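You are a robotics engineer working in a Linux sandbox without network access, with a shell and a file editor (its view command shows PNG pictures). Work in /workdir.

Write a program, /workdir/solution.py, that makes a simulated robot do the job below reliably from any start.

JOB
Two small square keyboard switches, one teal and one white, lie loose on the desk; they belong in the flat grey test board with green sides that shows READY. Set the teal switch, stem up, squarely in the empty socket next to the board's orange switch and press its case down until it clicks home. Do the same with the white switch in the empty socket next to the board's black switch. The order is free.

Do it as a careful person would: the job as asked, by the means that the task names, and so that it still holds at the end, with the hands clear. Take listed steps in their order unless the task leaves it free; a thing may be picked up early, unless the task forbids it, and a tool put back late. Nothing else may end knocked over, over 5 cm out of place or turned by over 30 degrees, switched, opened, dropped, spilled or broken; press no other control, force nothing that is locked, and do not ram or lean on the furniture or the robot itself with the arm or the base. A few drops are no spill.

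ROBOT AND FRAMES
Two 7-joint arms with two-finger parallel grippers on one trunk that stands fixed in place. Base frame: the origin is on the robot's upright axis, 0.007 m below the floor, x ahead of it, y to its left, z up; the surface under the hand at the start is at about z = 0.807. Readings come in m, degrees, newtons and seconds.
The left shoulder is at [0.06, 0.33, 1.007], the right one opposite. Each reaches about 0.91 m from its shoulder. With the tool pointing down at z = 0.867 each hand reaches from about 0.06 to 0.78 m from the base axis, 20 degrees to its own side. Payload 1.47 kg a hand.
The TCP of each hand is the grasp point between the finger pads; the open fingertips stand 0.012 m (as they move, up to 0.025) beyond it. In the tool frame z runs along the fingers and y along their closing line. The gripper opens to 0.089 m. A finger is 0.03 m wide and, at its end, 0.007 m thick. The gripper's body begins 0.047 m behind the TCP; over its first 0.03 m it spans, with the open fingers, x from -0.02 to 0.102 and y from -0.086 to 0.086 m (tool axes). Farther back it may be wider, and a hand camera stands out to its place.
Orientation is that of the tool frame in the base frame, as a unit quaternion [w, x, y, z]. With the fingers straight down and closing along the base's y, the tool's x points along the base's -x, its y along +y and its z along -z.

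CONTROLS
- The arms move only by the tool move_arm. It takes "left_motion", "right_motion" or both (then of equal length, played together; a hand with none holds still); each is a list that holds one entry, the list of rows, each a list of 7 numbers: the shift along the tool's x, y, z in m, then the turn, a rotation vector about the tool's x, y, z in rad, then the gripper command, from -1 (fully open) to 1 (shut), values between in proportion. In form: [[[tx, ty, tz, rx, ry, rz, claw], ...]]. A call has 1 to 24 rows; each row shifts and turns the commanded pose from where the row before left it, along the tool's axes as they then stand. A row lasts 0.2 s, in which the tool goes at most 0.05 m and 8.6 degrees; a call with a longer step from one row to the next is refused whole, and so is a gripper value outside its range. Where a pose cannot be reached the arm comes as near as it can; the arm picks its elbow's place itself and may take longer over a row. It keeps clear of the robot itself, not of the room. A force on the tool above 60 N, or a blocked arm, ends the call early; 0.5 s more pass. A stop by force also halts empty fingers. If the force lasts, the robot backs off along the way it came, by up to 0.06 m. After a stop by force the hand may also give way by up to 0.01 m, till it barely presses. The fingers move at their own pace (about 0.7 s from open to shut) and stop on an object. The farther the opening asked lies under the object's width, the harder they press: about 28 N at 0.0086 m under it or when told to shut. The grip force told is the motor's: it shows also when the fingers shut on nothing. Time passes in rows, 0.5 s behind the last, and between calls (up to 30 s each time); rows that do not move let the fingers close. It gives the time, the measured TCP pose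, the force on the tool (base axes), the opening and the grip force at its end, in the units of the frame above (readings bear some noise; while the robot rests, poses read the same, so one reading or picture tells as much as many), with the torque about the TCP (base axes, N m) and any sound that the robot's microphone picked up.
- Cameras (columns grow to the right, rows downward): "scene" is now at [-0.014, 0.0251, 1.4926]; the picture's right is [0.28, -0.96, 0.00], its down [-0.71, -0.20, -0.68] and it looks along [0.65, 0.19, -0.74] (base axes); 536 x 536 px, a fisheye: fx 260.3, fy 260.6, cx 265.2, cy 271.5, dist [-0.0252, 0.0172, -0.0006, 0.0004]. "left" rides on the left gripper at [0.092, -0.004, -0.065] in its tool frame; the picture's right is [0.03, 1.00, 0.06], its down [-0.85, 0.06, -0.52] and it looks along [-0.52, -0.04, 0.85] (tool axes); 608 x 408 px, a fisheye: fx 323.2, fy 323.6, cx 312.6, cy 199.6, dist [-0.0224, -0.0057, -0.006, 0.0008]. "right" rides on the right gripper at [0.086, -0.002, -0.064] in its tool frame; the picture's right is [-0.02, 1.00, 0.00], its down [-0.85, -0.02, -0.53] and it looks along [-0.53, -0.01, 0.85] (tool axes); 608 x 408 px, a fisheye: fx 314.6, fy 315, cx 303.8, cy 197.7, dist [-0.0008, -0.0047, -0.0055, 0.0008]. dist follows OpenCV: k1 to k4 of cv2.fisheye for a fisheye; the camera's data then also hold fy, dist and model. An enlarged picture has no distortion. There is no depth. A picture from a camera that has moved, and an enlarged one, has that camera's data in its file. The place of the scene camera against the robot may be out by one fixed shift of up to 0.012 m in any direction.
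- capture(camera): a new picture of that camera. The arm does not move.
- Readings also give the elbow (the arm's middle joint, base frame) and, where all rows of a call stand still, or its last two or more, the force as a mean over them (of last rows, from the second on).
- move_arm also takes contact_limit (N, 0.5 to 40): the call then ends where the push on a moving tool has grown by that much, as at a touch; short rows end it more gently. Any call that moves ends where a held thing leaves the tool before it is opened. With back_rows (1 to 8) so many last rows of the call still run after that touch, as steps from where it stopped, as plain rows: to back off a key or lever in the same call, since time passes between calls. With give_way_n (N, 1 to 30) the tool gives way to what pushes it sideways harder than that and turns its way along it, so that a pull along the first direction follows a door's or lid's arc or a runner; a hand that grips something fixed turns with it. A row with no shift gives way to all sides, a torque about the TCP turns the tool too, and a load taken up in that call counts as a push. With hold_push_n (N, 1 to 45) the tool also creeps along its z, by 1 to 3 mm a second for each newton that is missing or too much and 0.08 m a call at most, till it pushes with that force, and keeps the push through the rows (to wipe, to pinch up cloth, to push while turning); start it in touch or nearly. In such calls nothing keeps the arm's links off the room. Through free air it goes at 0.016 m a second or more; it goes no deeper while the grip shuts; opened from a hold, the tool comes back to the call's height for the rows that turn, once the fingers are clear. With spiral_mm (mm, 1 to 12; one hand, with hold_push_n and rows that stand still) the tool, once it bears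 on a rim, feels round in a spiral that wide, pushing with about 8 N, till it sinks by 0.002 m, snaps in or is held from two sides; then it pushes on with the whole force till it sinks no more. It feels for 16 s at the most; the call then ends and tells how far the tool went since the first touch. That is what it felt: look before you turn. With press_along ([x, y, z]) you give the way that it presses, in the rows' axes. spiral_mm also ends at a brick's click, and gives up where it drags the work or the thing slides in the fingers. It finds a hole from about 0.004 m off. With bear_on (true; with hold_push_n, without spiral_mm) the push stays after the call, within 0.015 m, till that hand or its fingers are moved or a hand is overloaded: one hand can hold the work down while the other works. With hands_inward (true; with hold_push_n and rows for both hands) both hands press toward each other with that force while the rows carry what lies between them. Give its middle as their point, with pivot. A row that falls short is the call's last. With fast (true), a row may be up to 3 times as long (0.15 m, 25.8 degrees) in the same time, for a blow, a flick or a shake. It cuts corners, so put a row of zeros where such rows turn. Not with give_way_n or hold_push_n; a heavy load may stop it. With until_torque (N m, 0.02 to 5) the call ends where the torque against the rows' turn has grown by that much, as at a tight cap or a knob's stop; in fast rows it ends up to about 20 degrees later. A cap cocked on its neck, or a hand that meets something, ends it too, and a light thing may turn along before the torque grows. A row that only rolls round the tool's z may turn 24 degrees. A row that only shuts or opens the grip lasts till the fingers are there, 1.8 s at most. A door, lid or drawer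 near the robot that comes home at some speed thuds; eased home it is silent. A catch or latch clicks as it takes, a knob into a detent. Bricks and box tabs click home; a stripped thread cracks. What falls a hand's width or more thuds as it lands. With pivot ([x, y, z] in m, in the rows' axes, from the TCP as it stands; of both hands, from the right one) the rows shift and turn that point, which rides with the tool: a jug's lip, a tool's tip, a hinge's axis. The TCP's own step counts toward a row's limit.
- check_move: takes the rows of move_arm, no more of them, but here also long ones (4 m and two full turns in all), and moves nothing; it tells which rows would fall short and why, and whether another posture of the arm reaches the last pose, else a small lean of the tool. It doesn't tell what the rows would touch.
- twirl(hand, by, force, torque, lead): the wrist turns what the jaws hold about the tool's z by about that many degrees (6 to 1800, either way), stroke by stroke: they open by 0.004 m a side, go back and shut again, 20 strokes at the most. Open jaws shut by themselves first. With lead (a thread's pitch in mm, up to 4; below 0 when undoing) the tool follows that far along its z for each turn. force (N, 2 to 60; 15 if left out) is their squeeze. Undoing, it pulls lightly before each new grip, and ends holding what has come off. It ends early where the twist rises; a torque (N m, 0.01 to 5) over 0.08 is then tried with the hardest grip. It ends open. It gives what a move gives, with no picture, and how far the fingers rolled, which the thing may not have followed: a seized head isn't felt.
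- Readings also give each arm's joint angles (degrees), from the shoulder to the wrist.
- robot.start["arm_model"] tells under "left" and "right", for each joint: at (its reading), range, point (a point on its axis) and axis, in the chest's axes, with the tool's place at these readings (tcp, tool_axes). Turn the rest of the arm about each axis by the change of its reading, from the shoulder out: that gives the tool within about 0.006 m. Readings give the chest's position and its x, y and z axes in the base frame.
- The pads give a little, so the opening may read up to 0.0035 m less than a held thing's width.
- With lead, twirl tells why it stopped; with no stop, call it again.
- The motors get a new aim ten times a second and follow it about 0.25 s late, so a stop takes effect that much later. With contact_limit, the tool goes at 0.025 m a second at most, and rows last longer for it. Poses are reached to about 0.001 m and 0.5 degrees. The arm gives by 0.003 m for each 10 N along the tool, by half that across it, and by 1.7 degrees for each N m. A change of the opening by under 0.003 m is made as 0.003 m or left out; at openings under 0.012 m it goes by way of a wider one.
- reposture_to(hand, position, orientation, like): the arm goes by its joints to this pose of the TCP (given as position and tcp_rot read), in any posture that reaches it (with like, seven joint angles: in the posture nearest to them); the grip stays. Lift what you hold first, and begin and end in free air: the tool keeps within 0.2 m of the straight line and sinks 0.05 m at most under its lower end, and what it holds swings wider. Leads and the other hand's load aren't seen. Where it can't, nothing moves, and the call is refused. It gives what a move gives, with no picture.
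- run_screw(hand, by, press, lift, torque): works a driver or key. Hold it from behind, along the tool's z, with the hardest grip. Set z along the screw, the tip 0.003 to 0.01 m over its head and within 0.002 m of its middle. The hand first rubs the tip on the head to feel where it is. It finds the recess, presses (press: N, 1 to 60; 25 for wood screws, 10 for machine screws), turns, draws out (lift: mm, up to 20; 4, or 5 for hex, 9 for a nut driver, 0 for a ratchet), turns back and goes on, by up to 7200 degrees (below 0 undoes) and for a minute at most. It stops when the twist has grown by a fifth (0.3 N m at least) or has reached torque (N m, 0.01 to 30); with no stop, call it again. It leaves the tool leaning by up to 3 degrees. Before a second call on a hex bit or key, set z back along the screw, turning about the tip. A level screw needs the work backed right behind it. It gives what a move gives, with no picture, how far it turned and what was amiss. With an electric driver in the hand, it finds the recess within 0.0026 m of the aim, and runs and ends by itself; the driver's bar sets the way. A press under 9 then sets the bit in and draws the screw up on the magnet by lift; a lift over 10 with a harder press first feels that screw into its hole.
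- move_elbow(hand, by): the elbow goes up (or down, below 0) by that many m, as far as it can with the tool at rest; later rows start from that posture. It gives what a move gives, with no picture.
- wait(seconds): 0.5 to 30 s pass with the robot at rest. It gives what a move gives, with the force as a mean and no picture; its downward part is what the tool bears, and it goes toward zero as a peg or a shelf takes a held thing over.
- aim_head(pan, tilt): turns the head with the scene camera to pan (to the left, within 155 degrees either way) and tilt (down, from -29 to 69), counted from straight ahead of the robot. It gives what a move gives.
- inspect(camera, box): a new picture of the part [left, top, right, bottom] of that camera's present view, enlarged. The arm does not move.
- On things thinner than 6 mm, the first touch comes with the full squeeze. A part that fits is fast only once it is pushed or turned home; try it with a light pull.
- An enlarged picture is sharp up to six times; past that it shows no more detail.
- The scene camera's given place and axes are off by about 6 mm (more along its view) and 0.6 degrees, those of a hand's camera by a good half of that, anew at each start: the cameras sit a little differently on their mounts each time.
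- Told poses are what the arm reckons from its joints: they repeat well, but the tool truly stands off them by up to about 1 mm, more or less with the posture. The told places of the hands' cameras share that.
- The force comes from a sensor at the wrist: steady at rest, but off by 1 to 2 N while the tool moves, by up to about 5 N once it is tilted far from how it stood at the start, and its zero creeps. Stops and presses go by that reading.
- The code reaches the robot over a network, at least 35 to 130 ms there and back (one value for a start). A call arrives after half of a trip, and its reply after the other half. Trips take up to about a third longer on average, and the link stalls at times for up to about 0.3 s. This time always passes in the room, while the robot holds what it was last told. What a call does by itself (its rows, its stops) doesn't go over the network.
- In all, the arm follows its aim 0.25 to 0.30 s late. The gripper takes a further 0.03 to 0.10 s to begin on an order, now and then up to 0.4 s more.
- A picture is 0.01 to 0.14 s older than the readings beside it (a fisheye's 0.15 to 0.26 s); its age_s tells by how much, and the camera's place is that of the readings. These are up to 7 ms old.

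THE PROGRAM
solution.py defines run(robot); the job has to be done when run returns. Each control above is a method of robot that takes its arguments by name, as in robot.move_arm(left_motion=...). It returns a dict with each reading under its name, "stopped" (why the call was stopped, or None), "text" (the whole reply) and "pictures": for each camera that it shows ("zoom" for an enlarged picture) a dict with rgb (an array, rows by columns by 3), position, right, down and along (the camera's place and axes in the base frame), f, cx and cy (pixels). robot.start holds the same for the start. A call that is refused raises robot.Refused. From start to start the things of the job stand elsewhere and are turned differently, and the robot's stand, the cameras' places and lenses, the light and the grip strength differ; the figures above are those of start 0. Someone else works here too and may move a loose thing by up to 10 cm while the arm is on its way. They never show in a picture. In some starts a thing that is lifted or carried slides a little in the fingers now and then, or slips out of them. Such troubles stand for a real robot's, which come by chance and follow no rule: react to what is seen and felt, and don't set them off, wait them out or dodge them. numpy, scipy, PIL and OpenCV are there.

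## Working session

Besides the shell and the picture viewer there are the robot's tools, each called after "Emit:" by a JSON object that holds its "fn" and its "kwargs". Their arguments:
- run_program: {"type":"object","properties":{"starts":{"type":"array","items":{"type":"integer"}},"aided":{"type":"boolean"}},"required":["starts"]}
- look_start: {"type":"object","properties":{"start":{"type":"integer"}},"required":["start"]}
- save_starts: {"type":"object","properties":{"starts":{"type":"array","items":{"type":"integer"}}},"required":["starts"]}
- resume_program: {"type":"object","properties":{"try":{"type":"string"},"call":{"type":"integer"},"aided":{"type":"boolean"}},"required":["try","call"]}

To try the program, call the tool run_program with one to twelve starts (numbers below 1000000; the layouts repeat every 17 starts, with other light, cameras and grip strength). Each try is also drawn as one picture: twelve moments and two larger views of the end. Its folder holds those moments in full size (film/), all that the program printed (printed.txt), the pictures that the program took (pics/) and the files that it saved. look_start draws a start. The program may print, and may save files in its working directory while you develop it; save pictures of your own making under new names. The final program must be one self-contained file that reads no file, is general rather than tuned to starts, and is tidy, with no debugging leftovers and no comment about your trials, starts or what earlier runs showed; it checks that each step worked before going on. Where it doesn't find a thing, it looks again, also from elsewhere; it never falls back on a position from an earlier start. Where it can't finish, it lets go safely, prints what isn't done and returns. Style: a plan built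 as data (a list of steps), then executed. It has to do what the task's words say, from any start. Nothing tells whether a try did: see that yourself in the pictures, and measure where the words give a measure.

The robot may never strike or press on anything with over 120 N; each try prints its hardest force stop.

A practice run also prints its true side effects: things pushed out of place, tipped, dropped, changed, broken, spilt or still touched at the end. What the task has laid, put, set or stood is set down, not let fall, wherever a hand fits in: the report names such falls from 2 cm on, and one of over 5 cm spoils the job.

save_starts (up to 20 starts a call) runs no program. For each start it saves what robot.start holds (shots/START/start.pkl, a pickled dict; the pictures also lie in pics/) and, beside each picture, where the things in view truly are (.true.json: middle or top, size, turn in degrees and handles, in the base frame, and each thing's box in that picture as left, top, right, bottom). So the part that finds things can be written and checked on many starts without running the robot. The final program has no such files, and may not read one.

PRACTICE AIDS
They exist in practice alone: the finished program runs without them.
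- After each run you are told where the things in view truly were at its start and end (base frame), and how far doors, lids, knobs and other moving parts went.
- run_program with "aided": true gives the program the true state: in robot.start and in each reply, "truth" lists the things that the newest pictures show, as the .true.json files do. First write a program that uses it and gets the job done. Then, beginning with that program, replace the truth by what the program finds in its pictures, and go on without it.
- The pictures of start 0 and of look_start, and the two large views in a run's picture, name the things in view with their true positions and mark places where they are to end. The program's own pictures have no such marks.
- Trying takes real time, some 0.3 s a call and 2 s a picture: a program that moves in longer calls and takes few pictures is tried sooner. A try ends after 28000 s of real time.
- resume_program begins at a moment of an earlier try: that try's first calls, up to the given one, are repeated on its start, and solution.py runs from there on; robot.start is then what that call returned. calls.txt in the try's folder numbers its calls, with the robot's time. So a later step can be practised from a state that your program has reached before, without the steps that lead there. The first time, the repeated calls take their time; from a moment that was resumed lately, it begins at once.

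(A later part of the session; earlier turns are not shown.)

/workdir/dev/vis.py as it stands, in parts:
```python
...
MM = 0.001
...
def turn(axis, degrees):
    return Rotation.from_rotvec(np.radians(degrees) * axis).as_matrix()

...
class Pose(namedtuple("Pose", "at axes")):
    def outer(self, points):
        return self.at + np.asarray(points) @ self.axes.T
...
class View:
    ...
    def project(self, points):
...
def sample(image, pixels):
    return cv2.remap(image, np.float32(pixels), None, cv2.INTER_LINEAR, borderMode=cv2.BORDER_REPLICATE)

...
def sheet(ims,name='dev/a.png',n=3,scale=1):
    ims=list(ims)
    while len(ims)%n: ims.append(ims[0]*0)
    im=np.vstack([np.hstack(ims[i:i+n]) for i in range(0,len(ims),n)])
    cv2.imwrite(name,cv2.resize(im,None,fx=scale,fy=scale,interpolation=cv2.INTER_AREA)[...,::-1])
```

View /workdir/dev/a.png

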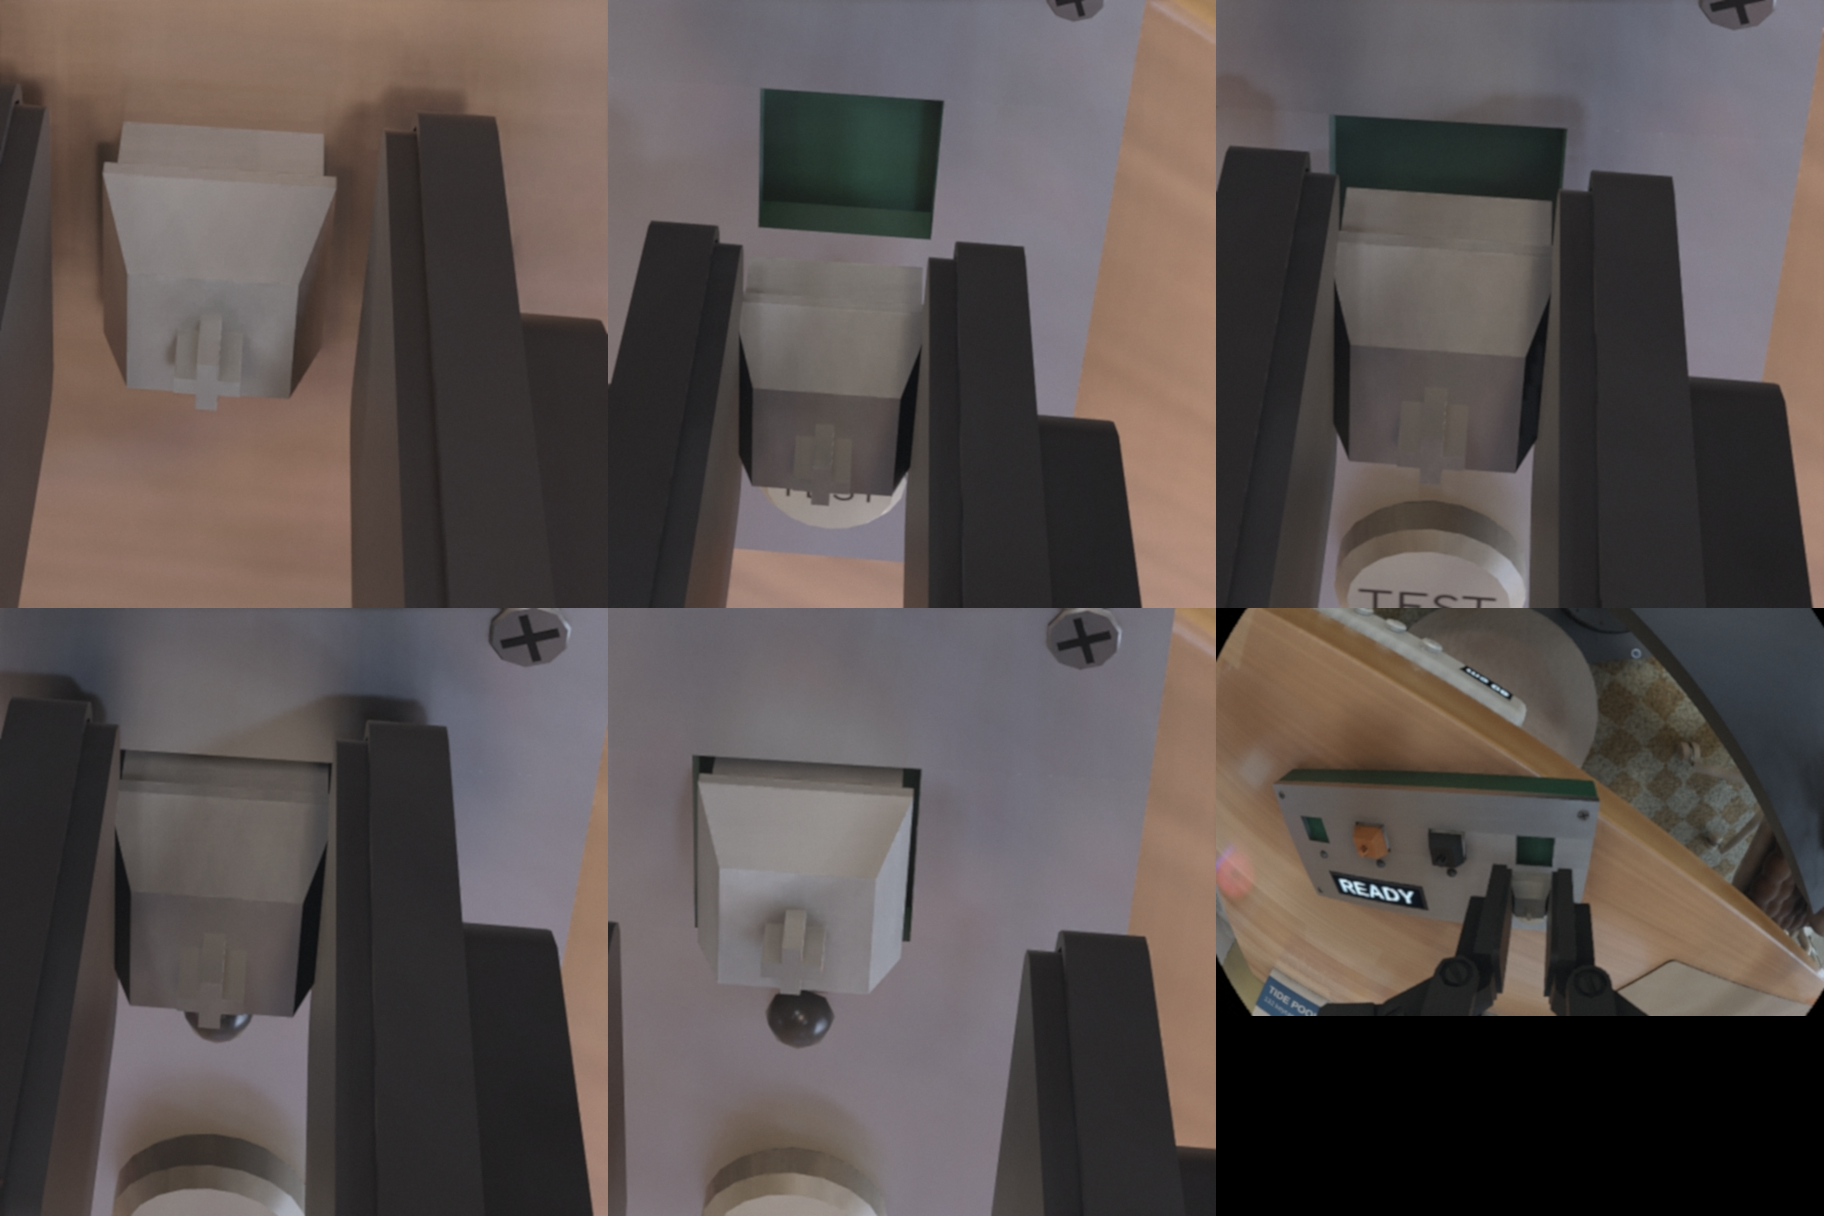

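```bash
cd /workdir && python3 - <<'E'
import pickle,numpy as np
np.set_printoptions(suppress=True,precision=3,linewidth=170)
import json,glob
for s in range(17):
    T=[]
    for f in glob.glob(f'shots/{s}/pics/*.true.json')+glob.glob(f'shots/{s+17}/pics/*.true.json'):
        t=json.load(open(f)); T+=t if isinstance(t,list) else t.get('things',t)
    r=pickle.load(open(f'shots/{s}/start.pkl','rb'))
    g=lambda n,k:next((t[k] for t in T if t['name']==n),None)
    print(s,'door',g('computer glass door','pivot'),'board',g('hot-swap board','centre'),'mon',g('monitor power button','centre'),'box',g('keycap box','centre'),'R',r['right_position'])
print(type(json.load(open(f))))
E
cat > dev/rect2.py <<'E'
import sys; sys.path.insert(0,'dev')
from vis import *
import pickle,glob
ims=[]
for f in sorted(glob.glob('runs/009*/left_survey.pkl')):
    r=pickle.load(open(f,'rb')); v=View(r['pictures']['left']); b=[t for t in r['truth'] if t['name']=='hot-swap board'][0]
    P=Pose(np.array(b['centre'])+.01*Z,turn(Z,b['yaw']))
    g=np.stack(np.meshgrid(np.arange(-152,152,.5),np.arange(100,-100,-.5),[0]),-1)[:,:,0]*MM
    im=sample(v.rgb,v.project(P.outer(g)))
    ims.append(np.vstack([v.rgb,im]))
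    print([tuple(int(c) for c in im[int((100-y)*2)-4:int((100-y)*2)+4,int((x+152)*2)-4:int((x+152)*2)+4].mean((0,1))) for x,y in[(0,70),(22,-23),(-60,15),(-20,15),(20,15),(60,-26)]])
sheet(ims,n=2)
E
python3 dev/rect2.py
```

```text
0 door None board [0.328, 0.012, 0.817] mon None box None R [0.3842, -0.0751, 1.0659]
1 door [0.654, -0.301, 0.895] board [0.431, -0.06, 0.805] mon None box None R [0.4388, -0.1463, 1.0406]
2 door None board [0.321, 0.053, 0.801] mon None box None R [0.3779, -0.1029, 1.0798]
3 door [0.573, -0.257, 0.896] board [0.486, -0.031, 0.806] mon [0.798, 0.341, 1.008] box None R [0.3812, -0.09, 1.0686]
4 door [0.566, -0.252, 0.907] board [0.432, -0.015, 0.817] mon None box None R [0.3867, -0.0621, 1.112]
5 door [0.563, -0.27, 0.899] board [0.424, -0.042, 0.809] mon [0.786, 0.328, 1.01] box [0.811, 0.018, 0.853] R [0.4555, -0.0814, 1.0408]
6 door [0.526, -0.278, 0.901] board [0.382, -0.061, 0.811] mon [0.773, 0.311, 1.012] box None R [0.4526, -0.0916, 0.9987]
7 door [0.553, -0.281, 0.906] board [0.448, -0.06, 0.816] mon [0.786, 0.314, 1.018] box None R [0.4424, -0.1353, 1.0033]
8 door [0.555, -0.282, 0.896] board [0.438, -0.143, 0.806] mon [0.801, 0.308, 1.008] box None R [0.4282, -0.178, 1.0804]
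9 door [0.552, -0.329, 0.894] board [0.492, 0.014, 0.804] mon None box None R [0.3799, -0.0938, 1.0742]
10 door [0.551, -0.286, 0.904] board [0.4, -0.049, 0.814] mon None box None R [0.4447, -0.1271, 1.0014]
11 door [0.556, -0.327, 0.895] board [0.42, -0.128, 0.805] mon None box None R [0.4391, -0.146, 1.0428]
12 door [0.488, -0.363, 0.906] board [0.464, -0.083, 0.816] mon [0.814, 0.187, 1.017] box None R [0.4408, -0.1401, 1.048]
13 door [0.735, -0.329, 0.9] board [0.546, -0.118, 0.81] mon None box None R [0.5841, -0.2733, 0.9987]
14 door [0.646, -0.323, 0.907] board [0.622, -0.092, 0.817] mon None box None R [0.4649, -0.201, 1.0268]
15 door [0.56, -0.287, 0.895] board [0.433, -0.04, 0.805] mon [0.813, 0.299, 1.006] box None R [0.439, -0.1461, 1.068]
16 door [0.56, -0.228, 0.898] board [0.492, 0.002, 0.808] mon [0.786, 0.37, 1.009] box [0.835, 0.069, 0.852] R [0.4588, -0.0613, 1.0123]
<class 'dict'>
[(151, 109, 85), (108, 91, 86), (39, 47, 38), (104, 65, 48), (45, 37, 36), (148, 127, 117)]
[(167, 132, 97), (133, 125, 109), (45, 70, 53), (172, 114, 67), (47, 44, 39), (184, 172, 141)]
[(140, 110, 82), (113, 110, 102), (35, 49, 44), (145, 103, 54), (41, 39, 37), (158, 153, 132)]
[(154, 118, 104), (116, 104, 103), (40, 61, 56), (156, 102, 59), (36, 33, 34), (166, 149, 139)]
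```

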